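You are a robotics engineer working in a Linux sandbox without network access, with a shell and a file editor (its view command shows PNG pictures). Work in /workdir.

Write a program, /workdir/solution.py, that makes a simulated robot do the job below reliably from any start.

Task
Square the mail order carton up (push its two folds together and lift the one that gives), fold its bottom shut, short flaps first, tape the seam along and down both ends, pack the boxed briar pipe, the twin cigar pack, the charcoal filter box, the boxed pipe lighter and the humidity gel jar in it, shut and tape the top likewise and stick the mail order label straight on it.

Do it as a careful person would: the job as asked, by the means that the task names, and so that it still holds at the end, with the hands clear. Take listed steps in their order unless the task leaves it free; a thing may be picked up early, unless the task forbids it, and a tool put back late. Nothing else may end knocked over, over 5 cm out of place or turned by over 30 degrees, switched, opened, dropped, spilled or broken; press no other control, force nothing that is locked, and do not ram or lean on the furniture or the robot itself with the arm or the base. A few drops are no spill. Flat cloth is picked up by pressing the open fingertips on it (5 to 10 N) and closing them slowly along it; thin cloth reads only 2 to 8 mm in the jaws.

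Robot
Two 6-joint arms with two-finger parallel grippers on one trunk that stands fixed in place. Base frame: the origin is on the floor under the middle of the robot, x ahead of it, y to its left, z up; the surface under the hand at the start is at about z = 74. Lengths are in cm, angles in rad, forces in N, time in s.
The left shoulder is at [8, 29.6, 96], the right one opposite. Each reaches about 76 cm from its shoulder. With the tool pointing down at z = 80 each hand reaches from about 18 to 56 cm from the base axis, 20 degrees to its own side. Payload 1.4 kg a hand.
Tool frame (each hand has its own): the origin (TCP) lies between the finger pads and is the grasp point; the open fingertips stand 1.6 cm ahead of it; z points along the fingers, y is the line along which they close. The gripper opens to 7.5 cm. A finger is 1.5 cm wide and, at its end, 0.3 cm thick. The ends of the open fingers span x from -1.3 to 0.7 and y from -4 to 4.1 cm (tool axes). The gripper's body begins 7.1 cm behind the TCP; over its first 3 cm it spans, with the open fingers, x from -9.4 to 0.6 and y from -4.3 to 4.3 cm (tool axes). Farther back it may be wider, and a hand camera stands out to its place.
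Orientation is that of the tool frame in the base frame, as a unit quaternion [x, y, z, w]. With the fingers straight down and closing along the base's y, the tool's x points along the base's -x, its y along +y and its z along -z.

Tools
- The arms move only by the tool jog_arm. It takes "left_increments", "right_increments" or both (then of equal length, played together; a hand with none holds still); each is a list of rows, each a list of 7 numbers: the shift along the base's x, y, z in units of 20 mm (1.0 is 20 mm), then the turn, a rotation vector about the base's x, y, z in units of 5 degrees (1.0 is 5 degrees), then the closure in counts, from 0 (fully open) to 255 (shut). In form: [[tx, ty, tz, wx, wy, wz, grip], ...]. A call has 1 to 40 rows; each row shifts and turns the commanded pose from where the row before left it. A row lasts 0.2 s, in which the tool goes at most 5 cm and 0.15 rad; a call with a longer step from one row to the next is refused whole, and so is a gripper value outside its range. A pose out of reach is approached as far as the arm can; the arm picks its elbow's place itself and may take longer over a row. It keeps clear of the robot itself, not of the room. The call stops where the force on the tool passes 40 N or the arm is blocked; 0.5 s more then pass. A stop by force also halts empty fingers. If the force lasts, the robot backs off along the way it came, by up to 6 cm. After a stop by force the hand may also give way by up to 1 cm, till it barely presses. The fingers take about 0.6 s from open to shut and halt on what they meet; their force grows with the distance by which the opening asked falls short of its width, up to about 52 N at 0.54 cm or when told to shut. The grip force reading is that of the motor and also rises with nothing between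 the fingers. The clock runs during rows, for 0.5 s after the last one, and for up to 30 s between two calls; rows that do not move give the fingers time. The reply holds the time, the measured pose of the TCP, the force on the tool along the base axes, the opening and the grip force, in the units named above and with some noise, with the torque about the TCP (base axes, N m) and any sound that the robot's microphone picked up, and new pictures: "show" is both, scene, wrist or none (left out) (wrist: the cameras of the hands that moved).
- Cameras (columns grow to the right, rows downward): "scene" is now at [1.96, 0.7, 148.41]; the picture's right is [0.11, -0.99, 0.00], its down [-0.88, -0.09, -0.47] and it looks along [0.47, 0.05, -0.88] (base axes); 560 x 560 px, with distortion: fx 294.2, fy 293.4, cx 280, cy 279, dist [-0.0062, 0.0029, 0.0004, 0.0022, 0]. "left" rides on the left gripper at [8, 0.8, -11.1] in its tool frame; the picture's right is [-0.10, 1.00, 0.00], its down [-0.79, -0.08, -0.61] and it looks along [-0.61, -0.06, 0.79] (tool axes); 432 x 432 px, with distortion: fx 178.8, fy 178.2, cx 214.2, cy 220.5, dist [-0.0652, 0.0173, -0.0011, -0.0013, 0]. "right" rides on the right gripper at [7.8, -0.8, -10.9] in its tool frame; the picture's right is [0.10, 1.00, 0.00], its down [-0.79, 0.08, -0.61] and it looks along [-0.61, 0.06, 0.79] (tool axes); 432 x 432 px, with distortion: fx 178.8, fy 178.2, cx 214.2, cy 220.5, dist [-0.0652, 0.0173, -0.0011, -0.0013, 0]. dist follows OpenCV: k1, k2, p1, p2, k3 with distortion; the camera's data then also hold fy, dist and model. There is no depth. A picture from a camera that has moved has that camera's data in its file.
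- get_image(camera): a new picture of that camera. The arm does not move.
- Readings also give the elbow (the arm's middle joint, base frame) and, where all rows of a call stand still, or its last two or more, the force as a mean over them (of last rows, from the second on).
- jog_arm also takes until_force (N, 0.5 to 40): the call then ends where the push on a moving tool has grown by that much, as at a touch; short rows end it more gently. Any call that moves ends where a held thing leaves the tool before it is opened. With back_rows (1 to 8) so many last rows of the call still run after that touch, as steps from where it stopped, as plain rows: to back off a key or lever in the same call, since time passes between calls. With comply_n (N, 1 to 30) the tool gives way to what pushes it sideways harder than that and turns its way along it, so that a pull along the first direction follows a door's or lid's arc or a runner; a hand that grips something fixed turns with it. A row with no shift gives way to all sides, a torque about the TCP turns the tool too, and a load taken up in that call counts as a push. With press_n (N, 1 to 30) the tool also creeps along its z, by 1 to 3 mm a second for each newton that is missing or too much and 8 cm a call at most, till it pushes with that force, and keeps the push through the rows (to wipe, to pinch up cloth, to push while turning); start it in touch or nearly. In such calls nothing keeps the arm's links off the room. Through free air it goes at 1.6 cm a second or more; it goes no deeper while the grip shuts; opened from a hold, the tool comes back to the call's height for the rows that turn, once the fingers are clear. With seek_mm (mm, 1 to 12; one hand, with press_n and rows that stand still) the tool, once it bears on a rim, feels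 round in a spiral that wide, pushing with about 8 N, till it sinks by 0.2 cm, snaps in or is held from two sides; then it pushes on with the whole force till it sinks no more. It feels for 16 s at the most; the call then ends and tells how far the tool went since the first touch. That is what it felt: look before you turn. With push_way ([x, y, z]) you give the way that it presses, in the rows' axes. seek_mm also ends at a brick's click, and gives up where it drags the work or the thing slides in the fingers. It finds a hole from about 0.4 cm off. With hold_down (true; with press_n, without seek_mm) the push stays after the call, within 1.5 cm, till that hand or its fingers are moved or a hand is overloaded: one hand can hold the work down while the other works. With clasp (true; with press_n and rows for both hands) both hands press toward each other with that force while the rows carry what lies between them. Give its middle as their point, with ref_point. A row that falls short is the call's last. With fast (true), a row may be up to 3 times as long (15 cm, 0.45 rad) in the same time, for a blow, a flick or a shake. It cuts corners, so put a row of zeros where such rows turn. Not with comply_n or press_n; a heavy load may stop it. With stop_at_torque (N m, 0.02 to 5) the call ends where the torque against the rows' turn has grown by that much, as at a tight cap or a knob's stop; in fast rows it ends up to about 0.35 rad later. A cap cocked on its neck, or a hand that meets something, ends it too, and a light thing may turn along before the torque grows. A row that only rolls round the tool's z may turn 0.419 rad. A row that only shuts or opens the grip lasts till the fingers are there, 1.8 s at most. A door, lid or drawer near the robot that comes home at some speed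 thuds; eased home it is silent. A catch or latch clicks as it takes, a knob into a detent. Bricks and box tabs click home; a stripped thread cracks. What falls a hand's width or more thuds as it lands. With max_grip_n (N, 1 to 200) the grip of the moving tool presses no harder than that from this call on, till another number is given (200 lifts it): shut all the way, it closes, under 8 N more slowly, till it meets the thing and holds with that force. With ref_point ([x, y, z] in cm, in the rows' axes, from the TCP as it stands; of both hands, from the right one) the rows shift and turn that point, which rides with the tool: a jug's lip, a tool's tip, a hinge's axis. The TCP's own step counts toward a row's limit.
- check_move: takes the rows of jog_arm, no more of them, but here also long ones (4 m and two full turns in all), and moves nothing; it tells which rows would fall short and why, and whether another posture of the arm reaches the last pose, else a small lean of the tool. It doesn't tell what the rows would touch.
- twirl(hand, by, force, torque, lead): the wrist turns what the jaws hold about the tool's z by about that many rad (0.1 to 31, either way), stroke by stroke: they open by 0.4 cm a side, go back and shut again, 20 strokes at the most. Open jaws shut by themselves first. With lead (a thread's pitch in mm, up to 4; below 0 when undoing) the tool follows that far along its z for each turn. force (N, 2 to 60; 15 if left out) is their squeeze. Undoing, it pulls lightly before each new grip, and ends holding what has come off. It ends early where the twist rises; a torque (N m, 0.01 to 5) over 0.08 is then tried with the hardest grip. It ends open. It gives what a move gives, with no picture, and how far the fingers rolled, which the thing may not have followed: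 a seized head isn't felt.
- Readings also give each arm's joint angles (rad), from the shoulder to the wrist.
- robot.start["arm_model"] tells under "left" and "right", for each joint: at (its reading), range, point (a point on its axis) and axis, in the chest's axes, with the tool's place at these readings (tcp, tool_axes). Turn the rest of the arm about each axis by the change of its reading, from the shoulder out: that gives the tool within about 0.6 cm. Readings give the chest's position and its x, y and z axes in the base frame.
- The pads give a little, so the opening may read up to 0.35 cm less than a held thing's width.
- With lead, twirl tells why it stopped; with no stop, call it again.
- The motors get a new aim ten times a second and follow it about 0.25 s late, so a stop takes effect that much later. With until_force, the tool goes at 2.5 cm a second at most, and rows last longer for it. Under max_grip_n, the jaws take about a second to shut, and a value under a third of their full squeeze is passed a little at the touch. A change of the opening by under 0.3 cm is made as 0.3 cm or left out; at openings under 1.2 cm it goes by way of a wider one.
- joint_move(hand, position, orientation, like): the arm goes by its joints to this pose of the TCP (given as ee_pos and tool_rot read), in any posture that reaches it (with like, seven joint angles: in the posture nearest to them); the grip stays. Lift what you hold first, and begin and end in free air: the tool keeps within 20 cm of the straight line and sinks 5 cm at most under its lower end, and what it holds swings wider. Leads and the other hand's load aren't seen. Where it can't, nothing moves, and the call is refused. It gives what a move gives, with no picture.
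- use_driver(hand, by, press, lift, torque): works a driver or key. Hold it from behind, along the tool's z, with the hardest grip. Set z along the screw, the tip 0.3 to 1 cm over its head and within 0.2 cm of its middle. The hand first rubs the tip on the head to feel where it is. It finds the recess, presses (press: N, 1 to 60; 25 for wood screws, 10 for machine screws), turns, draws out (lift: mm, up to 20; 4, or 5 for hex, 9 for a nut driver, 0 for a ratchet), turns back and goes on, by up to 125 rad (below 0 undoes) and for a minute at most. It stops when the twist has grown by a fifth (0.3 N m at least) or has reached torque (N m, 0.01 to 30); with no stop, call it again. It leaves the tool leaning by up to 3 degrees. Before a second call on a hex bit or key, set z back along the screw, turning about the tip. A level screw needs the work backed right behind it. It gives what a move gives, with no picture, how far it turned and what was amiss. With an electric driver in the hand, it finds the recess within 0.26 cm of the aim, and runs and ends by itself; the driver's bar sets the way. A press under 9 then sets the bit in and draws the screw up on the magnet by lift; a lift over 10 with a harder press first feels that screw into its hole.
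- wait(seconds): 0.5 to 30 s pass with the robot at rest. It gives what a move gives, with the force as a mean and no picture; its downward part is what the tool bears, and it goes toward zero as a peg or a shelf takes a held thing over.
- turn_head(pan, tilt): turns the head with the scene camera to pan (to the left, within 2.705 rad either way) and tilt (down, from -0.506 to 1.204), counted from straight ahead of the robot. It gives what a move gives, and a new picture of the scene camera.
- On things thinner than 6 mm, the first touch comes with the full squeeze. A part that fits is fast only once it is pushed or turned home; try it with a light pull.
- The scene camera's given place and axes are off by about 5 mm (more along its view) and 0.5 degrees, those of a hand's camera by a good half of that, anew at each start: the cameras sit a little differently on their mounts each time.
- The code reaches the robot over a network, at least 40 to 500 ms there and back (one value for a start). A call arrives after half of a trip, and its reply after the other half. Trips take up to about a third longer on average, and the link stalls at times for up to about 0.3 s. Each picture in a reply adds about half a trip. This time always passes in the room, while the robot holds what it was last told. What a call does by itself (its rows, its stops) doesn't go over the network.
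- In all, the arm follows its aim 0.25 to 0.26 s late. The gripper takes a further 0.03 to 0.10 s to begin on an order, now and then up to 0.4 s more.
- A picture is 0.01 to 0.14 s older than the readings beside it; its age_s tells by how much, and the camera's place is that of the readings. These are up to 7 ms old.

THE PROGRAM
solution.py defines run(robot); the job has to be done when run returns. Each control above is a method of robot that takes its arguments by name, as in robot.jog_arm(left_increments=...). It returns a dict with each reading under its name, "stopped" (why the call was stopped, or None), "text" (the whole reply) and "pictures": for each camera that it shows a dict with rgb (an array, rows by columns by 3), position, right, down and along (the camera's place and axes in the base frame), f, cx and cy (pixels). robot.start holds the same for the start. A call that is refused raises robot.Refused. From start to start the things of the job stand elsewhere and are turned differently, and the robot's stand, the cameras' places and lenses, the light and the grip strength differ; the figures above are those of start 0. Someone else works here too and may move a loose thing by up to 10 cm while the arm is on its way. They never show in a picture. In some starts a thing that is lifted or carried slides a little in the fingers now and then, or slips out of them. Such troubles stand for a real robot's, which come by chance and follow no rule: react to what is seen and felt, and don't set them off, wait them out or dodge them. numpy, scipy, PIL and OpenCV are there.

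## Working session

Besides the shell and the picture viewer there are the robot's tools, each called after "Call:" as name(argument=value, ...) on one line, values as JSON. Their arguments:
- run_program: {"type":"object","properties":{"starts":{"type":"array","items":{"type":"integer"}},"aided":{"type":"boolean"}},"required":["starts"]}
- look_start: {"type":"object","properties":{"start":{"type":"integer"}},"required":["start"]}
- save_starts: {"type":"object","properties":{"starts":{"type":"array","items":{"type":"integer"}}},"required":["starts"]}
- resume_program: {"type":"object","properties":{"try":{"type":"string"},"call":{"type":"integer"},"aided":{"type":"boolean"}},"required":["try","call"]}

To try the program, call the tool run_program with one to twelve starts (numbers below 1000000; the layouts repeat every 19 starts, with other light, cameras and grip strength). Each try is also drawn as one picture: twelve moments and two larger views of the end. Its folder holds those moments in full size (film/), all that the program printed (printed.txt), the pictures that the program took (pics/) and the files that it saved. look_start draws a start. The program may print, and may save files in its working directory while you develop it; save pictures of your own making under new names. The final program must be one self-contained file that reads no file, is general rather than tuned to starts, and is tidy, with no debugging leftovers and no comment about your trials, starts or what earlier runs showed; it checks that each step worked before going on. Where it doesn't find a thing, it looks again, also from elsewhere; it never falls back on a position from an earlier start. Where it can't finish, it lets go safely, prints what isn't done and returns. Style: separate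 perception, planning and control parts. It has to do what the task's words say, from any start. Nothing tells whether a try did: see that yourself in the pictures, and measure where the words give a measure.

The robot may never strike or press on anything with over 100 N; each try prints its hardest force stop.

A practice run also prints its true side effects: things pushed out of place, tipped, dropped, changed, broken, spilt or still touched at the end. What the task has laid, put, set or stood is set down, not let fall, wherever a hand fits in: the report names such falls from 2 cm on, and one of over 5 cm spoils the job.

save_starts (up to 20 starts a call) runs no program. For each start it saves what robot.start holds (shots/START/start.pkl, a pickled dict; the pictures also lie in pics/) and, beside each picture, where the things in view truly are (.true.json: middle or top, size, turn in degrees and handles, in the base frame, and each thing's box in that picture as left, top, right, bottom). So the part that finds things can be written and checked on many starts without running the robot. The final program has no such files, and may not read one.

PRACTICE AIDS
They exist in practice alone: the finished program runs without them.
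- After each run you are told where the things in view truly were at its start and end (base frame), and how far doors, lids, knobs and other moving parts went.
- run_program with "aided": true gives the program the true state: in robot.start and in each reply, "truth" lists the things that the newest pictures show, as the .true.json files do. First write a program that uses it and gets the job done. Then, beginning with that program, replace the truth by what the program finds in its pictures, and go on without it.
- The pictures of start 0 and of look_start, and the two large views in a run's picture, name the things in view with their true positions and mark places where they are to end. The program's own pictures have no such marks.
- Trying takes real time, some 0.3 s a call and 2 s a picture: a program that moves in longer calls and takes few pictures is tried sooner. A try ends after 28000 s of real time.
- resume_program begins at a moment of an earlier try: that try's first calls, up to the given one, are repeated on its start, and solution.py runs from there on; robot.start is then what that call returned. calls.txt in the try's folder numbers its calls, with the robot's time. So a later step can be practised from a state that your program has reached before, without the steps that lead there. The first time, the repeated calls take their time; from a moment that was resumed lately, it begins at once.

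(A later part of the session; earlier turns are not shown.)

```bash
cd /workdir && cat src/40_planning.py src/45_gestures.py
```

```text
# ======================================================================================
# Planning: routes, styles and places
# ======================================================================================

DOABLE, HOPELESS = 2.0, 12.0


def shortfall(value, wanted):
    """0 where there is as much as wanted, 1 where there is none, and growing fast below that."""
    return np.maximum(1 - value / wanted, 0) ** 2


def ball_gaps(centres, other):
    return (cdist(centres.reshape(-1, 3), other[0]) - other[1]).min(-1).reshape(centres.shape[:-1])


def plan_route(arm, start, goal, opening, cargo, obstacles, other):
    """Postures that lead from start to goal clear of everything, or None."""
    def room(joints):
        centres, radii = arm.balls(joints, opening, cargo)
        return (np.min([gaps(centres, obstacles), centres[..., 2] - TABLE_Z, ball_gaps(centres, other) - 1], 0) - radii).min(-1)

    ends = np.array([start, goal])
    end_room = room(ends)

    def free(joints):
        away = np.abs(joints[:, None] - ends).max(-1)
        return room(joints) > np.minimum((end_room + 3 * away).min(-1) - 0.4, 1.8)

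    def passable(first, second):
        return free(np.linspace(first, second, int(np.abs(second - first).max() / 0.04) + 2)).all()

    if passable(start, goal):
        return [goal]
    chance = np.random.default_rng(0)
    seeds = start + np.clip(chance.uniform(-0.4, 1.4, (260, 1)), 0, 1) * (goal - start)
    seeds += chance.normal(0, (0.3, 0.3, 0.3, 0.5, 0.4, 0.5), (260, 6)) * chance.uniform(0.1, 1.3, (260, 1))
    seeds[:, 1] -= chance.uniform(0, 0.4, 260)
    tcps, axes, _, _ = arm.chain(ends)
    escapes = [arm.reach(Aim(tcp + up * Z - back * tool[:, 2], tool, ref=ZERO))
               for tcp, tool in zip(tcps, axes) for up, back in ((4, 0), (9, 0), (0, 5), (6, 6), (14, 4))]
    nodes = np.clip(np.vstack([escapes, seeds]), arm.low + 0.03, arm.high - 0.03)
    nodes = np.vstack([ends, nodes[free(nodes)][:90]])
    lengths = cdist(nodes, nodes, "minkowski", p=2, w=(6, 6, 4, 1, 1, 0.7)) ** 1.15
    for _ in range(300):
        distances, before = dijkstra(lengths, indices=1, return_predecessors=True)
        if np.isinf(distances[0]):
            break
        path = [0]
        while path[-1] != 1:
            path.append(before[path[-1]])
        blocked = [(i, j) for i, j in zip(path, path[1:]) if not passable(nodes[i], nodes[j])]
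        if not blocked:
            return list(nodes[path[1:]])
        for i, j in blocked:
            lengths[i, j] = lengths[j, i] = 0
    return None


class Way(dict):
    """A gesture's aims by part, in one style and at one place."""

    def __init__(self, parts, style, place):
        super().__init__({part: [aim.put(place) for aim in aims] for part, aims in parts.items()})
        self.parts, self.style, self.place = parts, style, place

    def at(self, place):
        return Way(self.parts, self.style, place)

    def gliding(self, part, place):
        """The last aim of a part, as it rides with the thing to another place."""
        return [self.parts[part][-1].put(self.place.toward(place, share)) for share in np.linspace(0, 1, 5)]


class Gesture:
    """What one hand does to a thing, told in the thing's frame, in each of several styles.

    build(**style) gives the gesture's parts as {name: [aims]}. Of the values that a
    choice may take, the earlier ones are preferred.
    """

    def __init__(self, hand, build, cargo=(), **choices):
        self.hand, self.cargo = hand, cargo
        self.styles = [dict(zip(choices, values)) for values in itertools.product(*choices.values())]
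        self.costs = np.array([0.03 * sum(ranks) for ranks in itertools.product(*(range(len(c)) for c in choices.values()))])
        self.ways = [build(**style) for style in self.styles]
        self.rated = list(self.ways[0])

    def only(self, *parts, costs=None):
        """The gesture as rated by some of its parts, or with other costs for its styles."""
        other = copy.copy(self)
        other.rated, other.costs = parts or self.rated, self.costs if costs is None else costs
        return other

    def in_style(self, style):
        return self.only(costs=np.where(np.arange(len(self.ways)) == style, 0, np.inf))

    def table(self, name, styles):
        return np.array([[getattr(aim, name) for part in self.rated for aim in self.ways[k][part]] for k in styles])

    def postures(self, arm, places, styles):
        """Joint angles and the cost of reaching them, by place and style."""
        turns = rot_z(np.array([place.yaw for place in places]))[:, None, None]
        origins = np.array([(place.x, place.y, place.z) for place in places])[:, None, None]
        tcps = (turns @ self.table("tcp", styles)[..., None])[..., 0] + origins
        joints, margins = arm.posture(tcps, turns @ self.table("axes", styles))
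        slack = 0.43 * (joints[..., 2] - 0.24) ** 2
        return joints, shortfall(np.minimum(margins, slack).min(-1) + 0.05, 0.22)

    def rate(self, arm, place, obstacles=(), handled=(), other=None):
        """The cost of each style. The fingers may touch the table and what is handled, which yields once pushed."""
        styles = np.flatnonzero(np.isfinite(self.costs))
        joints, reach = (values[0] for values in self.postures(arm, [place], styles))
        best = np.argsort(reach + self.costs[styles])[:120]
        styles, joints, costs = styles[best], joints[best], np.full(len(self.ways), np.inf)
        centres, radii = arm.balls(joints, self.table("opening", styles[:1]).max(), self.cargo)
        points, = place.put([self.table("point", styles)])
        near = np.minimum(gaps(centres, handled), centres[..., 2] - TABLE_Z) - radii
        near[norm(centres - points[:, :, None]) < 3.5 + self.table("opening", styles[:1]).max() / 4] = 9
        near[np.cumsum(norm(self.table("force", styles)), 1) > 0] = 9
        costs[styles] = (self.costs[styles] + reach[best] + shortfall(near.min((1, 2)) + 0.6, 1.6)
                         + shortfall((gaps(centres, obstacles) - radii).min((1, 2)), 2.0))
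        if other is not None:
            costs[styles] += shortfall((ball_gaps(centres, other) - radii).min((1, 2)) + 0.5, 3.0)
        return costs

    def swept(self, arm, place, style):
        """Centres and radii of the balls of all rated postures."""
        centres, radii = arm.balls(self.postures(arm, [place], [style])[0][0, 0], SHUT, self.cargo)
        return centres.reshape(-1, 3), np.tile(radii, len(centres))

    def way(self, style, place):
        return Way(self.ways[style], style, place)


def spots_around(xs, ys, yaws):
    return [Place(*spot) for spot in itertools.product(xs, ys, yaws)]


def choose_place(spots, costs, demands, arms, obstacles, extra=None):
    """The spot, and its cost, at which the demanded gestures are done best.

    Each demand is a gesture and the offset of its frame from the spot; extra(spot) is a further cost.
    """
    likely = np.argsort(costs)[:700]
    rough = costs[likely]
    for gesture, offset in demands:
        styles = np.argsort(gesture.costs)[:24]
        reach = gesture.postures(arms[gesture.hand], [spots[k].sub(*offset) for k in likely], styles)[1]
        rough = rough + (reach + gesture.costs[styles]).min(1)
    best = np.inf, likely[0]
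    for rank in np.argsort(rough)[:160]:
        k = likely[rank]
        if rough[rank] < best[0] - 0.03:
            rates = [gesture.rate(arms[gesture.hand], spots[k].sub(*offset), obstacles).min() for gesture, offset in demands]
            best = min(best, (costs[k] + sum(rates) + (extra(spots[k]) if extra else 0), k))
    return spots[best[1]], best[0]


def footing(world, spots, boxes, obstacles, room=2.5, support=None):
    """The cost of standing something on each spot: it needs the table under it and room round it."""
    def everywhere(points):
        return points @ rot_z(np.array([spot.yaw for spot in spots])).swapaxes(1, 2) + [[(s.x, s.y, s.z)] for s in spots]

    points = filled(boxes, 4.0)
    feet = np.vstack(boxes) if support is None else support
    return (3 * shortfall(world.room_on_table(everywhere(feet)).min(1) + 1, 3.0)
            + 3 * shortfall(gaps(everywhere(points), obstacles).min(1), room))


# ======================================================================================
# Planning: gestures
# ======================================================================================

PINCH_DEPTH, PINCH_ASIDE = 1.3, -3.0
PINCH_STYLES = {"dip": (20, 28, 35, 40), "skew": (-35, -45, -25, -55, -63), "upright": (89, 85, 81)}
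ROLLER = np.array([14.15, -5.1, 2.9])
GUN_CENTRE, GUN_WEIGHT = np.array([2.7, 0.2, 2.9]), 4.0
SLOTS = {CIGARS: (3.0, -4.0, 90, 0.7), PIPE: (-2.8, -4.0, 90, 0.7), JAR: (3.0, -8.2, 90, 3.3),
         FILTERS: (3.0, -1.4, 90, 3.3), LIGHTER: (-2.8, -2.0, 90, 4.5)}
LABEL_SPOT = (4.25, 0.0, -90, 0.3)


def on_flap(inward, half, bend, radius):
    """A point on a flap whose hinge lies `half` from the rim's middle, and the way to push it."""
    return (radius * (sind(bend) * inward + cosd(bend) * Z) - half * inward), cosd(bend) * inward - sind(bend) * Z


@functools.lru_cache(maxsize=None)
def push_fold(hand):
    """Shut fingertips on the creases of the lying carton's folds. The right fold is the one that gives and rises."""
    side = SIDE[hand]

    def build(lean, flip, tilt):
        axes = rot_x(-side * tilt) @ rot_y(-lean) @ DOWN @ rot_z(flip)
        stop = np.array([0, LENGTH / 2 + 0.2, 0.25 + 0.6 * abs(sind(lean))])

        def aim(angle, push=0.0):
            radius = np.interp(angle, (12, 30), (WIDTH + 0.25, WIDTH - 1.0))
            fold = rot_x(-angle) @ (0, -radius, -0.3) + (0, -LENGTH / 2, stop[2] + 0.3)
            if hand == LEFT:
                return Aim(stop, axes, force=push * unit(fold - stop) * Y - (3 + push / 8) * Z)
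            return Aim(fold, axes, force=(Z if angle else -Z) - push * unit(fold - stop))

        start, end = aim(0).relaxed(), aim(66).relaxed()
        return {"enter": [start.moved(side * 1.5 * Y + 5 * Z), start.moved(side * 0.8 * Y + Z)],
                "land": [aim(0).moved(side * 0.6 * Y), aim(0, 4), aim(0, 11)],
                "carry": [aim(8, 11).but(force=aim(8, 11).force * (1, 1, hand == RIGHT))],
                "push": [aim(10, push) for push in (19, 25, 31)],
                "crack": [aim(15, 14), aim(22, 11), aim(30, 8), aim(40, 6)],
                "open": [aim(60, 5), aim(80, 4.5), aim(100, 4), aim(122, 4)],
                "leave": [aim(100, 1), aim(80).relaxed(), end, end.moved(side * 2 * Y + 0.7 * Z),
                          end.moved((0, 4, 4) if hand == LEFT else (0, -8, 0.7))]}

    gesture = Gesture(hand, build, lean=(0, 15, -15, 30, -30, 42), flip=(0, 180), tilt=(45, 38) if hand == LEFT else (35, 25, 45))
    return gesture.only(costs=gesture.costs + [abs(style["lean"]) / 100 for style in gesture.styles])


def pinch_axes(dip, skew):
    return rot_y(dip) @ frame(X, -Y) @ rot_y(skew)


def lift_flap(back, height):
    """Pinches the upper flap of the lying carton and swings it up about the edge that lies `back` from the middle."""
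    def build(dip, skew, upright):
        def aim(angle, opening=SHUT, lift=0.0):
            point = rot_y(angle) @ (PINCH_DEPTH - FLAP - WALL / 2 - back, PINCH_ASIDE, height) + (back, 0, lift)
            return Aim(point, pinch_axes(np.clip(angle, dip, upright), skew), opening, ref=ZERO)

        mouth = aim(0, WIDE, 0.02 * dip)
        loose = max(1.3, 0.3 + 2.6 * np.tan(np.radians(dip - 6)))
        return {"enter": [mouth.moved(rot_y(dip) @ (-6, 0, 0)), mouth], "hook": [aim(4, loose)],
                "raise": [aim(dip - 14, loose), aim(dip - 8), aim(dip)],
                "swing": [aim(angle, lift=4.5) for angle in np.linspace(dip, 90, 7)], "set": [aim(90)]}

    return Gesture(RIGHT, build, **PINCH_STYLES).only("enter", "raise")


@functools.lru_cache(maxsize=None)
def hold_far_flap():
    """Where lift_flap ends, in the frame of the standing carton's rim."""
    def build(dip, skew, upright):
        point = np.array([WIDTH / 2 + 0.2, PINCH_ASIDE, FLAP - PINCH_DEPTH])
        hold = Aim(point, pinch_axes(upright, skew), ref=ZERO)
        above = hold.but(opening=3.5).moved((0, -2, 5))
        return {"enter": [above, hold.but(opening=3.5)], "hold": [hold], "leave": [above]}

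    return Gesture(RIGHT, build, **PINCH_STYLES).only("hold")


def fold_short_flap(hand, deepest, shear=90):
    """Folds a short flap far in, as it springs half of the way back. Two fingertips also square the walls."""
    inward, squaring = -SIDE[hand] * Y, shear < 90
    aside = WIDTH * np.array([(1 - sind(shear)) / 2, 0.75 * cosd(shear), 0])

    def build(lean, twist):
        def aim(bend, push=0.0, radius=6.8):
            tilt, fork = np.interp(bend, (80, 135), (40, 18)), squaring and bend <= 0
            point, way = on_flap(inward, LENGTH / 2 + 0.2, bend, radius)
            point += squaring * np.interp(bend, (0, 20, 50, 90), (0, 4, 4, 0)) * X
            axes = rot_z(twist) @ rot_y(-lean) @ frame(sind(tilt) * inward - cosd(tilt) * Z, -inward)
            return Aim(point - 0.4 * Z - 0.5 * way, axes, WIDE * fork, push * way, TIP - 0.5 * X)

        return {"enter": [aim(-20, 0, 12).moved(aside), aim(-20, 0, 7.2).moved(aside)],
                "fold": [aim(bend, 4.5 if bend else 3) for bend in (0, 20, 45, 75, (75 + deepest) / 2, deepest)],
                "leave": [aim(deepest - 25, 1), aim(70), aim(30, 0, 11)]}

    return Gesture(hand, build, lean=(8, 16, 24), twist=(0,) if squaring else (0, -15, -30, 15))


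@functools.lru_cache(maxsize=None)
def pinch_near_flap():
    """Holds the near long flap by its left end; the fold's moment comes with a push that keeps the carton down."""
    def build(skew):
        def aim(bend, opening=SHUT, out=0.0, down=0.0):
            point = on_flap(X, WIDTH / 2 + 0.15, bend, 6.3)[0] + (LENGTH / 2 - 1.3 + out) * Y
            axes = rot_y(bend) @ frame(-Z, Y) @ rot_y(skew)
            return Aim(point, axes, opening, -down * Z, ZERO, -down * point[0] / 100 * Y)

        return {"enter": [aim(0, 5.7, 6), aim(0, 5.7)], "half": [aim(bend, down=5) for bend in (20, 40, 55)],
                "fold": [aim(72, down=5)], "rest": [aim(56, down=2), aim(41)], "leave": [aim(41, 3.1, 6)]}

    return Gesture(LEFT, build, skew=(-70, -76, -62))


@functools.lru_cache(maxsize=None)
def bridge_short_flaps():
    """The fingertips hold the left short flap down and the hand's camera the right one."""
    def build(slew):
        def aim(height, push=0.0):
            axes = rot_z(slew) @ frame(sind(56) * Y - cosd(56) * Z, -Z)
            tip = Aim(np.array([5.3 + 0.09 * slew, 7.4, height]), axes, ref=TIP + 0.6 * X)
            return tip.about(np.array([5.2, 0, -4.5])).but(force=-push * Z)

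        return {"enter": [aim(12), aim(6)], "press": [aim(2, 6), aim(0, 9)], "leave": [aim(4), aim(12)]}

    return Gesture(RIGHT, build, slew=(-10, -4))


@functools.lru_cache(maxsize=None)
def draw_far_flap():
    """The outer face of the shut fingers draws the far long flap toward the robot."""
    def build(skew, along):
        def aim(bend, push, tilt, depth, gap=0.0):
            way = -cosd(tilt + 15) * X - sind(tilt + 15) * Z
            point = on_flap(-X, WIDTH / 2 + 0.15, bend, FLAP)[0] + along * Y - gap * way
            return Aim(point, pinch_axes(90 - tilt, skew), SHUT, push * way, TIP + (-0.3, 0.3 + 0.27 * depth, -depth))

        start = aim(-5, 0, 35, 3, gap=2)
        return {"enter": [start.moved(4 * Z), start],
                "fold": [aim(10, 8, 35, 3), aim(30, 10, 35, 3), aim(50, 10, 30, 2.5), aim(70, 9, 30, 1.5), aim(90, 9, 30, 1.5)],
                "leave": [aim(60, 2, 30, 1.5), aim(40, 0, 30, 1.5, gap=2.5)]}

    return Gesture(RIGHT, build, skew=(0, -15, -30), along=(-5, -7.5))


@functools.lru_cache(maxsize=None)
def press_long_flaps():
    """The fingers' slanted backs hold both long flaps shut, and later the carton against the tape gun."""
    def build(lean, slew):
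        def axes(tilt):
            return rot_z(slew) @ rot_x(-lean) @ frame(-sind(tilt) * X - cosd(tilt) * Z, Z)

        def across(ahead, height, push=0.0):
            return Aim(np.array([ahead, 6.5, height]), axes(31), SHUT, -push * Z, np.array([-1.9, 0, 0.5]))

        def behind(left, height, push=0.0):
            return Aim(np.array([6.3, left, height]), axes(34), SHUT, -push * Z)

        return {"enter": [across(-5, 11.5), across(-5, 8)],
                "press": [across(-4.6, 5, 6), across(-4, 3, 13), across(-3.3, 1, 19), across(-3, 0.5, 22)],
                "back": [across(-3, 0.7), across(-2, 3.5), behind(3, 3.5), behind(2, 0.7), behind(2, 0.6, 20)],
                "leave": [behind(2, 0.8), behind(5, 6)]}

    return Gesture(LEFT, build, lean=(20, 12, 28), slew=(0, -10, 10))


def gun_grip(dip=10, flip=180):
    """The fingers round the handle of the gun that lies on its side, in the gun's frame."""
    return Aim(np.array([-6.0, -1.65, 2.3]), rot_y(-dip) @ DOWN @ rot_z(flip), ref=ZERO)


@functools.lru_cache(maxsize=None)
def take_gun(for_taping):
    def build(dip):
        grip = gun_grip(dip, 180 * for_taping).but(opening=6.5)
        return {"enter": [grip.moved(7 * Z), grip]}

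    return Gesture(RIGHT, build, dip=(10,) if for_taping else (30, 20, 40, 8, -8))


def run_tape(grip):
    """The gun's roller goes up the right wall, along the seam and down the left wall, where a tilt cuts."""
    def aim(left, height, pitch, inward=0.0, down=0.0):
        gun = rot_x(pitch) @ np.c_[-Y, Z, -X]
        return Aim(np.array([0, left, height]), gun @ grip.axes, SHUT, inward * Y - down * Z, (ROLLER - grip.tcp) @ grip.axes)

    def build():
        wall, top, low = LENGTH / 2 + BOARD + 1.15, 1.4, -6.3
        return {"enter": [aim(-wall - 3.5, -1, 90), aim(-wall - 2.5, low, 90)],
                "first wall": [aim(-wall, low, 90), aim(-wall, low, 90, 7), aim(-wall, -3, 90, 7, -1), aim(-wall, -1, 90, 6, -1)],
                "first edge": [aim(-wall, -0.6, 90, 1, -1), aim(-wall - 0.2, top + 1.2, 90), aim(-11.7, top + 1.2, 90)],
                "first half": [aim(-11.5, top, 90, 0, 8), aim(-3, top, 80, 1, 9)],
                "second half": [aim(2, top, 70, 1, 9), aim(8, top, 50, 1, 9), aim(11.7, top, 40, 0.7, 9)],
                "second edge": [aim(11.9, top, 38, 0, 1), aim(wall + 0.8, top, 38), aim(wall + 0.8, -2.2, 38)],
                "second wall": [aim(wall, -2.6, 38, -6, 1), aim(wall, low, 38, -7, 1)],
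                "cut": [aim(wall, low, 50, -6), aim(wall, low, 62, -5)],
                "leave": [aim(wall, low, 52), aim(wall + 3, low + 1.5, 48), aim(wall + 3, 3, 48)]}

    points = (filled(SHAPES[GUN].bounds, 6.0) - grip.tcp) @ grip.axes
    return Gesture(RIGHT, build, np.c_[points, np.zeros(len(points))])


@functools.lru_cache(maxsize=None)
def tongs(hand):
    """A fingertip on each end wall lifts the carton off its middle, so that it swings onto its side."""
    side = SIDE[hand]

    def build(lean, flip, twist):
        def aim(ahead, height, push=0.0, gap=0.0):
            point = np.array([ahead, side * (LENGTH / 2 + BOARD + 0.25 + gap), height])
            axes = rot_x(-side * 27) @ rot_y(-lean) @ DOWN @ rot_z(flip + twist)
            return Aim(point, axes, SHUT, push * (0.06 * Z - side * Y))

        return {"enter": [aim(-5.5, 21, gap=3), aim(-5.5, 14, gap=2)],
                "lift": [aim(-5.5, 14), aim(-5.5, 14, 10), aim(-5.5, 21.5, 10)],
                "lower": [aim(-6.5, 21.5, 10), aim(-6.5, 18, 10), aim(-3, 17, 10), aim(0.4, 14.6, 10)],
                "leave": [aim(0.4, 14.4), aim(0.4, 14.6, gap=2), aim(0.4, 20, gap=4)]}

    return Gesture(hand, build, lean=(0, 15, -15, 30, 42), flip=(0, 180), twist=(0, 18, -18))


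@functools.lru_cache(maxsize=None)
def grasp(hand, name, level=True):
    """Takes a good across its width. Unless `level`, the jaws may lean, which reaches farther."""
    length, width, height = SHAPES[name].size

    def build(tilt, shift, roll, yaw):
        low = max(0.5 + 0.9 * abs(sind(tilt)) + 3.5 * abs(sind(roll)), height - 2.8)
        aim = Aim(np.array([0, 0, low]), rot_z(yaw) @ rot_x(roll) @ rot_y(tilt) @ DOWN, width + 2.0).about(0.6 * Z)
        aim = aim.but(point=np.array([shift, 0, aim.point[2]]))
        depth = WALL + FLAP + 2 - SLOTS[name][3]
        return {"enter": [aim.moved(5.5 * Z), aim], "carry": [aim.but(opening=SHUT).moved(depth * Z)],
                "set": [aim.but(opening=width + 0.9).moved(up * Z) for up in np.linspace(depth, 0, 5)]}

    gesture = Gesture(hand, build, tilt=(0, 10, -10, 20, -20, 30, -30, 42, -42),
                      shift=(0, 2, -2, 4, -4) if length > 10 else (0,),
                      roll=(0,) if level or name == JAR else (0, 10, -10, 18, -18),
                      yaw=range(0, 360, 30 if name == JAR else 180))
    return gesture.only(costs=np.array([abs(s["tilt"]) / 200 + abs(s["shift"]) / 25 + abs(s["roll"]) / 40 for s in gesture.styles]))


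def rake(hand, depth, height):
    """Shut fingers reach over a good that lies too far off, and draw it nearer."""
    def build(tilt, flip):
        axes = rot_y(-tilt) @ DOWN @ rot_z(flip)
        start = Aim(np.array([depth + 1.2 + 1.3 * np.tan(np.radians(tilt + 15)), 0, height - 1.1]), axes)
        return {"enter": [start.moved(4 * Z - 3 * X), start.moved(2 * Z), start], "draw": [start.moved(-8 * X)],
                "leave": [start.moved(5 * Z - 7 * X)]}

    return Gesture(hand, build, tilt=(25, 35, 45, 52), flip=(90, -90))


def label_axes(dip, skew):
    return rot_y(dip) @ rot_z(skew) @ frame(X, -Y)


@functools.lru_cache(maxsize=None)
def carry_label():
    """Peels the label off by its free end and lays it down; told in the frame of the label's middle.

    Its glue holds on to the lower finger, so the upper finger pins it down while the jaws open.
    """
    def build(skew):
        def aim(ahead, height, dip, opening=SHUT):
            return Aim(np.array([ahead - 3.6, 0, height]), label_axes(dip, skew), opening)

        def pin(ahead, opening, push=8.0, height=0.3):
            return aim(ahead, height, 93, opening).but(ref=TIP - opening / 2 * Y, force=-push * Z)

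        return {"enter": [aim(-4, 2.5, 30, 3.7), aim(0, 0.2, 30, 3.7)],
                "peel": [aim(ahead, height, 35) for ahead, height in ((0.7, 2.3), (1.8, 4.3), (3, 6.3), (4, 8.3), (5, 11.3))],
                "lay": [aim(0, 8, 25), aim(0.4, 4, 33), aim(0, 1.6, 33)],
                "pin": [aim(0.3, 1.2, 65), pin(0.6, SHUT, 0, 1.0), pin(1.8, 1.4, 0, 1.0), pin(1.8, 1.4), pin(3, 4), pin(4, WIDE)],
                "rub": [pin(8.8, WIDE), pin(-1.8, WIDE), pin(-1.8, WIDE, 0)], "leave": [pin(-1.8, WIDE, 0, 4)]}

    return Gesture(RIGHT, build, skew=(25, 12, 0, 38, -15))
```

```bash
cd /workdir && cat src/50_layout.py src/60_control.py
```

```text
# ======================================================================================
# Planning: the layout of the work
# ======================================================================================

BOTTOM, TOP = "bottom", "top"
CLOSED = (90, 90, 90, 90)
DEEPEST_FOLD = {BOTTOM: 140, TOP: 110}
ORIGIN = Place(0, 0, 0, 0)
BLOCK = corners((-WIDTH / 2, WIDTH / 2), (-LENGTH / 2, LENGTH / 2), (0, WALL + FLAP))
LYING_BLOCK = corners((-WALL / 2 - FLAP, WALL / 2), (-LENGTH / 2, LENGTH / 2), (0, WIDTH))


def standing(place, end):
    """The square carton that stands with the given end up and open."""
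    return Carton(place, lower=CLOSED if end == TOP else (0, 0, 0, 0))


@functools.lru_cache(maxsize=None)
def slot_grasp(name):
    """The left hand's grasps, each at the cost of fitting the hand into the carton at the good's slot."""
    gesture, carton = grasp(LEFT, name), standing(ORIGIN, TOP)
    balls, rooms = hand_balls(SIDE[LEFT], SHAPES[name].size[1] + 1), []
    for style in range(len(gesture.ways)):
        aims = gesture.way(style, ORIGIN.sub(*SLOTS[name]))["set"]
        rooms.append((gaps(np.array([aim.tcp + balls[:, :3] @ aim.axes.T for aim in aims]), carton.solids) - balls[:, 3]).min())
    return gesture.only(costs=gesture.costs + shortfall(np.array(rooms) + 0.3, 1.0))


def packing_grasp(name, arm, carton):
    """The grasps with which a good can be set into its slot, and for each how the good is turned there."""
    gesture, slot = grasp(LEFT, name), carton.place.sub(*SLOTS[name])
    turns = np.unique([style["yaw"] for style in gesture.styles])
    costs = np.array([gesture.only("set").rate(arm, slot.sub(yaw=yaw), [PLATE], carton.solids) for yaw in turns])
    return gesture.only("enter", costs=costs.min(0)), turns[costs.argmin(0)]


def flap_lift(carton):
    """The gesture that stands the lying carton up, its frame, and that frame's offset from the new place."""
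    back, height = carton.height - WALL / 2, WIDTH * sind(carton.shear) + 1.5 * BOARD
    return lift_flap(back, height), carton.place.sub(left=-WIDTH * cosd(carton.shear)), WIDTH / 2 + 0.2 - back - height


def press_for_taping(arms, rim):
    """The left hand's hold on the long flaps, at the cost of staying clear of the tape gun's run."""
    press, run = press_long_flaps(), run_tape(gun_grip())
    for part, meanwhile in (("press", ("enter", "first wall", "first half")), ("back", ("second half", "second wall", "cut", "leave"))):
        other = run.only(*meanwhile).swept(arms[RIGHT], rim, 0)
        press = press.only("enter", costs=press.only(part).rate(arms[LEFT], rim, other=other))
    return press


class Layout:
    """Where the carton is opened, folded, taped, laid down and packed, and the room that this takes."""

    def __init__(self, world, arms):
        self.world, self.arms = world, arms
        self.folding, self.taping, self.busy = {}, {}, []
        for end in (BOTTOM, TOP):
            rim = (0, 0, 0, standing(ORIGIN, end).height)
            gestures = [hold_far_flap(), pinch_near_flap(), bridge_short_flaps(), draw_far_flap(),
                        *(fold_short_flap(hand, DEEPEST_FOLD[end]) for hand in SIDE)]
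            self.folding[end] = self.reserve(BLOCK, range(0, 31, 5), [(gesture, rim) for gesture in gestures])
            demands = [(gesture, rim) for gesture in (pinch_near_flap().only("rest", "leave"), press_long_flaps(), run_tape(gun_grip()))]
            demands += {BOTTOM: [(tongs(hand).only("enter"), ()) for hand in SIDE],
                        TOP: [(carry_label().only("lay", "rub"), np.add(rim, LABEL_SPOT))]}[end]
            self.taping[end] = self.reserve(BLOCK, range(35, 66, 5), demands,
                                            lambda spot: press_for_taping(arms, spot.sub(*rim)).costs.min())
        lift = flap_lift(Carton(ORIGIN, lying=True, lower=CLOSED))[0]
        self.lying = self.reserve(LYING_BLOCK, range(0, 41, 10), [(tongs(hand).only("lower"), ()) for hand in SIDE] + [(lift, ())])
        self.packing = self.reserve(BLOCK, range(0, 31, 5), [(hold_far_flap(), rim)] + [
            (slot_grasp(name).only("set"), slot) for name, slot in SLOTS.items()])
        self.opening = self.reserve_for_opening(world.places[FLAT])

    def reserve(self, block, yaws, demands, extra=None, support=None, near=None):
        spots, obstacles = spots_around(np.arange(34, 52, 2), np.arange(-24, 13, 2), yaws), self.world.obstacles(but=(FLAT, *GOODS))
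        costs = footing(self.world, spots, [block], obstacles, support=support)
        for name in GOODS:
            costs += [0.15 * (gaps(self.world.places[name].at(), spot.put([block])) < 6) for spot in spots]
        if near:
            costs += [norm(spot.at() - near.at()) / 60 + abs(spot.yaw - near.yaw) / 200 for spot in spots]
        place, _ = choose_place(spots, costs, demands, self.arms, obstacles, extra)
        self.keep_clear(place.put([block]), [(gesture, place.sub(*offset)) for gesture, offset in demands])
        return place

    def reserve_for_opening(self, flat):
        lying = Carton(ORIGIN, lying=True, shear=55)
        lift, start, ahead = flap_lift(lying)
        demands = [(push_fold(hand).only("carry", "crack", "open", "leave"), ()) for hand in SIDE] + [(lift, tuple(start))]
        sheet, back = SHAPES[FLAT].bounds, lying.height - WALL / 2
        place = self.reserve(*sheet, range(-30, 21, 5), demands, support=corners((-6, back), (-12, 12), (0,)), near=flat)
        edge = corners((back - 6, back), (-LENGTH / 2, LENGTH), (3, 5))
        sweep = [place.sub(*start).toward(self.folding[BOTTOM].sub(ahead), part).put([edge])[0] for part in np.linspace(0.2, 1, 5)]
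        self.keep_clear(sweep + flat.toward(place, 0.5).put(sheet) + self.folding[BOTTOM].sub(left=7).put([BLOCK]),
                        [(push_fold(hand).only("enter", "land"), flat.toward(place, part)) for hand in SIDE for part in (0, 0.5)])
        return place

    def keep_clear(self, boxes, gestures):
        points = filled(boxes, 2.5)
        self.busy.append(np.c_[points, np.full(len(points), 1.0)])
        for gesture, place in gestures:
            arm = self.arms[gesture.hand]
            style = gesture.rate(arm, place, self.world.obstacles(but=(FLAT, *GOODS))).argmin()
            self.busy.append(np.c_[gesture.swept(arm, place, style)])

    def hindrance(self, name, spots):
        """How much a good is in the way of the work on each spot."""
        balls = np.vstack(self.busy)
        balls = balls[balls[:, 2] - balls[:, 3] < TABLE_Z + 7]
        return np.array([shortfall((gaps(balls[:, :3], spot.put(SHAPES[name].bounds)) - balls[:, 3]).min(), 3.0) for spot in spots])

    def grasp_for_packing(self, name):
        return packing_grasp(name, self.arms[LEFT], standing(self.packing, TOP))[0]

    def lies_well(self, name):
        """Whether a good is out of the way and can be packed from where it lies."""
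        place, gesture = self.world.places[name], self.grasp_for_packing(name)
        obstacles = self.world.obstacles(but=(FLAT, name)) + self.packing.put([BLOCK])
        return (self.hindrance(name, [place])[0] < 0.4
                and gesture.rate(self.arms[LEFT], place, obstacles).min() < gesture.costs.min() + 0.7)

    def plan_shift(self, name, gesture, spots, costs, next_gesture):
        """A spot to which the gesture can carry a thing, and at which the next gesture is done well."""
        arm, obstacles = self.arms[gesture.hand], self.world.obstacles(but=(name,), carton=True)
        taken = gesture.only(costs=gesture.rate(arm, self.world.places[name], obstacles))
        if taken.costs.min() > DOABLE:
            return None
        if spots[0].z > TABLE_Z:
            obstacles = self.world.obstacles(but=(name, FLAT))
        costs = costs + footing(self.world, spots, SHAPES[name].bounds, obstacles, room=3.5)
        spot, cost = choose_place(spots, costs, [(taken, ()), (next_gesture, ())], self.arms, obstacles)
        if cost > taken.costs.min() + next_gesture.costs.min() + DOABLE:
            return None
        return gesture.only(costs=gesture.rate(arm, spot, obstacles)), spot

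    def plan_staging(self, name):
        """Puts a good aside with the left hand, or else with the right one within the left one's reach."""
        yaws = (0,) if name == JAR else range(-90, 90, 30)
        spots = spots_around(range(24, 62, 3), range(9, 58, 3), yaws)
        spots = [spot for spot in spots if self.world.room_on_table(spot.at()) > 4]
        away = [norm(spot.at() - self.world.places[name].at()) / 300 for spot in spots]
        plan = self.plan_shift(name, grasp(LEFT, name, level=False).only("enter"), spots,
                               3 * self.hindrance(name, spots) + away, self.grasp_for_packing(name))
        if plan or FLAT not in self.world.places:
            return plan
        spots = [self.world.places[FLAT].sub(*spot, up=0.9) for spot in spots_around(range(-4, 9, 3), range(-10, 9, 3), yaws)]
        return self.plan_shift(name, grasp(RIGHT, name, level=False).only("enter"), spots, 0, grasp(LEFT, name).only("enter"))

    def plan_rake(self, name):
        """The gesture that draws a good nearer, and its frame."""
        place, plans = self.world.places[name], []
        for hand, turned in itertools.product(SIDE, range(-45, 46, 15)):
            toward = replace(place, yaw=heading(place.at() - self.arms[hand].shoulder) + turned)
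            length, width, height = SHAPES[name].size
            askew = 0 if name == JAR else toward.yaw - place.yaw
            gesture = rake(hand, 0.5 / max(abs(cosd(askew)) / length, abs(sind(askew)) / width), height)
            cost = gesture.rate(self.arms[hand], toward, self.world.obstacles(but=(name,), carton=True)).min()
            drawn = [Place(*(toward.at(-way)[:2]), place.yaw) for way in (2, 4)]
            cost += 0.1 * footing(self.world, drawn, SHAPES[name].bounds, self.world.obstacles(but=(name,)), room=1).sum()
            plans.append((cost + 0.5 * abs(cosd(askew)) + 0.3 * (hand == RIGHT), gesture, toward))
        return min(plans, key=lambda plan: plan[0])[1:]

    def plan_gun_turn(self):
        """Turns the gun so that the hand can take it as it has to for taping."""
        gun = self.world.places[GUN]
        spots = spots_around(gun.x + np.arange(-12, 7, 2), gun.y + np.arange(-10, 9, 2), gun.yaw + np.arange(0, 91, 6))
        away = np.array([norm(spot.at() - gun.at()) / 60 + (spot.yaw - gun.yaw) / 300 for spot in spots])
        return self.plan_shift(GUN, take_gun(False), spots, away + self.hindrance(GUN, spots), take_gun(True))


# ======================================================================================
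# Control
# ======================================================================================

ROW_TIME, ROW_SHIFT, ROW_TURN, ROWS_PER_CALL = 0.2, 4.6, 0.14, 40
FRICTION_LAG = np.radians([0.2, 0.47, 0.36, 0.26, 0.45, 0.3])
SAG = np.radians([0.0, 0.15, -0.24, 0.08, -0.04, 0.09])
HARDEST_GRIP = 200


class Trouble(Exception):
    """A step did not work."""


@dataclass
class Cargo:
    """What a hand carries, in tool axes."""
    boxes: list = ()
    weight: float = 0.0
    centre: np.ndarray = field(default_factory=ZERO.copy)

    @classmethod
    def of(cls, boxes, aim, weight, centre):
        return cls([(box - aim.tcp) @ aim.axes for box in boxes], weight, (centre - aim.tcp) @ aim.axes)

    @property
    def balls(self):
        return np.pad(filled(self.boxes, 2.5), ((0, 0), (0, 1))) if self.boxes else ()


class Hand:
    """One soft arm: it pushes by being told to go beyond where it is meant to be."""

    def __init__(self, name, reply):
        self.name, self.arm, self.cargo = name, Arm(name), Cargo()
        self.read(reply)
        self.aim = Aim(ZERO, DOWN, self.width)
        self.give_in()

    def read(self, reply):
        self.readings = np.array(reply[self.name + "_joint angles"], float)[[0, 1, 3, 4, 5, 6]]
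        self.width = reply[self.name + "_grip_width"]
        self.read_pose = (np.array(reply[self.name + "_ee_pos"], float),
                          Rotation.from_quat(reply[self.name + "_tool_rot"]).as_matrix())

    def give_in(self):
        """Takes the measured pose as the aim, as the robot does after a stop."""
        self.aim, self.wanted = self.pose(), self.joints
        self.told, self.told_pose = self.readings, self.read_pose
        self.lag = self.trim = np.zeros(6)

    def recalibrate(self, arm):
        self.wanted = self.wanted + arm.offsets - self.arm.offsets
        self.arm = arm
        self.aim = self.pose(self.wanted)

    @property
    def joints(self):
        return self.readings + self.arm.offsets

    def pose(self, joints=None):
        tcp, axes, _, _ = self.arm.chain(self.joints if joints is None else joints)
        return Aim(tcp + axes @ self.aim.ref, axes, self.aim.opening, ref=self.aim.ref)

    @property
    def miss(self):
        return self.pose().point - self.aim.point

    def balls(self, loaded=True):
        return self.arm.balls(self.joints, self.width, self.cargo.balls if loaded else ())

    def held_boxes(self):
        pose = self.pose()
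        return [pose.tcp + box @ pose.axes.T for box in self.cargo.boxes]

    def order(self, joints, aim):
        """The joint readings to ask for, so that the arm gets to `joints` and pushes as aimed."""
        tcp, axes, _, _ = self.arm.chain(joints)
        strain = self.arm.strain(joints, aim.point, aim.force, aim.moment)
        strain = strain + self.arm.strain(joints, tcp + axes @ self.cargo.centre, self.cargo.weight * Z)
        self.lag = np.clip(self.lag + 2 * (joints - self.wanted), -FRICTION_LAG, FRICTION_LAG)
        self.trim = self.trim * np.exp(-3 * np.abs(joints - self.wanted).max())
        self.wanted, self.aim = joints, aim
        order = joints + strain + self.lag + SAG + self.trim - self.arm.offsets
        return np.clip(order, JOINT_LOW - 0.02, JOINT_HIGH + 0.02)

    def rows_needed(self, order):
        tcps, axes, _, _ = Arm(self.name).chain(np.linspace(self.told, order, 9))
        shifts, turns = norm(np.diff(tcps, axis=0)), norm(to_rotvec(axes[1:] @ axes[:-1].swapaxes(1, 2)))
        return int(8 * max(shifts.max() / ROW_SHIFT, turns.max() / ROW_TURN)) + 1

    def rows(self, order, count):
        rows = []
        closure = int(round(255 * (1 - np.clip(self.aim.opening / WIDE, 0, 1))))
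        for tcp, axes in zip(*Arm(self.name).chain(np.linspace(self.told, order, count + 1)[1:])[:2]):
            shift, turned = tcp - self.told_pose[0], np.degrees(to_rotvec(axes @ self.told_pose[1].T))
            rows.append([*(shift / 2).tolist(), *(turned / 5).tolist(), closure])
            self.told_pose = tcp, axes
        self.told = order
        return rows


class Body:
    """Moves the two arms and takes pictures."""

    def __init__(self, robot):
        self.robot = robot
        self.hands = {name: Hand(name, robot.start) for name in SIDE}
        self.left, self.right = self.hands[LEFT], self.hands[RIGHT]
        self.heard = ""

    def play(self, steps, **options):
        """Sends steps, each {hand: (joints, aim)}, as rows."""
        rows = {name: [] for name in steps[0]}
        for step in steps:
            orders = {name: self.hands[name].order(*step[name]) for name in rows}
            count = max(self.hands[name].rows_needed(orders[name]) for name in rows)
            for name in rows:
                rows[name] += self.hands[name].rows(orders[name], count)
        for first in range(0, max(map(len, rows.values())), ROWS_PER_CALL):
            increments = {name + "_increments": rows[name][first:first + ROWS_PER_CALL] for name in rows}
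            self.take(self.robot.jog_arm(**increments, **options))

    def take(self, reply):
        self.heard += reply.get("heard") or ""
        stop = reply["stopped"] or ("out of reach" in reply["text"] and "a pose was out of reach")
        for hand in self.hands.values():
            hand.read(reply)
            if stop:
                hand.give_in()
        if stop:
            raise Trouble(stop)

    def move(self, left=None, right=None, speed=10.0, hold=0, **options):
        """Takes the hands in step through their aims, on straight lines."""
        ways = {name: way if isinstance(way, list) else [way] for name, way in ((LEFT, left), (RIGHT, right)) if way}
        starts = {name: self.hands[name].aim for name in ways}
        steps = []
        for k in range(max(map(len, ways.values()))):
            ends = {name: way[min(k, len(way) - 1)] for name, way in ways.items()}
            time = max(starts[name].time_to(ends[name], speed) for name in ways)
            for part in np.linspace(0, 1, int(time / ROW_TIME) + 2)[1:]:
                aims = {name: starts[name].toward(ends[name], part) for name in ways}
                steps.append({name: (self.hands[name].arm.reach(aim), aim) for name, aim in aims.items()})
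            starts = ends
        self.play(steps + steps[-1:] * hold, **options)

    def swing(self, routes, opening=None, pace=1.0):
        """Takes hands through postures, {hand: [joints]}, on straight lines of their joints."""
        paths = {name: np.array([self.hands[name].wanted, *route]) for name, route in routes.items()}
        lengths = {name: np.cumsum(np.r_[0, np.abs(np.diff(path, axis=0)).max(1) + 1e-6]) for name, path in paths.items()}
        count = int(max(length[-1] for length in lengths.values()) / (0.09 * pace)) + 1
        steps = []
        for part in np.cumsum(np.r_[0.25, 0.6, np.ones(count), 0.6, 0.25]) / (count + 1.7):
            step = {}
            for name, path in paths.items():
                joints = np.array([np.interp(part * lengths[name][-1], lengths[name], angles) for angles in path.T])
                aim = self.hands[name].pose(joints)
                step[name] = joints, aim if opening is None else aim.but(opening=opening)
            steps.append(step)
        self.play(steps)

    def settle(self, *names):
        """Takes out what friction has left between the aims and the measured poses."""
        for name in names:
            hand = self.hands[name]
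            hand.trim = hand.trim + np.clip(hand.wanted - hand.joints, -0.015, 0.015)
        self.move(**{name: self.hands[name].aim for name in names})

    def grip(self, name, opening=SHUT, force=HARDEST_GRIP):
        """Shuts or opens the fingers and gives their opening."""
        self.move(**{name: self.hands[name].aim.but(opening=opening)}, hold=4, max_grip_n=force)
        return self.hands[name].width

    def turn_head(self, pan, tilt):
        self.robot.turn_head(pan=pan, tilt=tilt)

    def picture(self, camera):
        """A view in which all that the robot itself covers is marked as hidden."""
        view = View(self.robot.get_image(camera=camera)["pictures"][camera])
        for hand in self.hands.values():
            centres, radii = hand.balls(loaded=False)
            view = view.without_balls(centres, 1.15 * radii + 0.7)
        return view.without([PLATE], 3) if camera == "scene" else view
```

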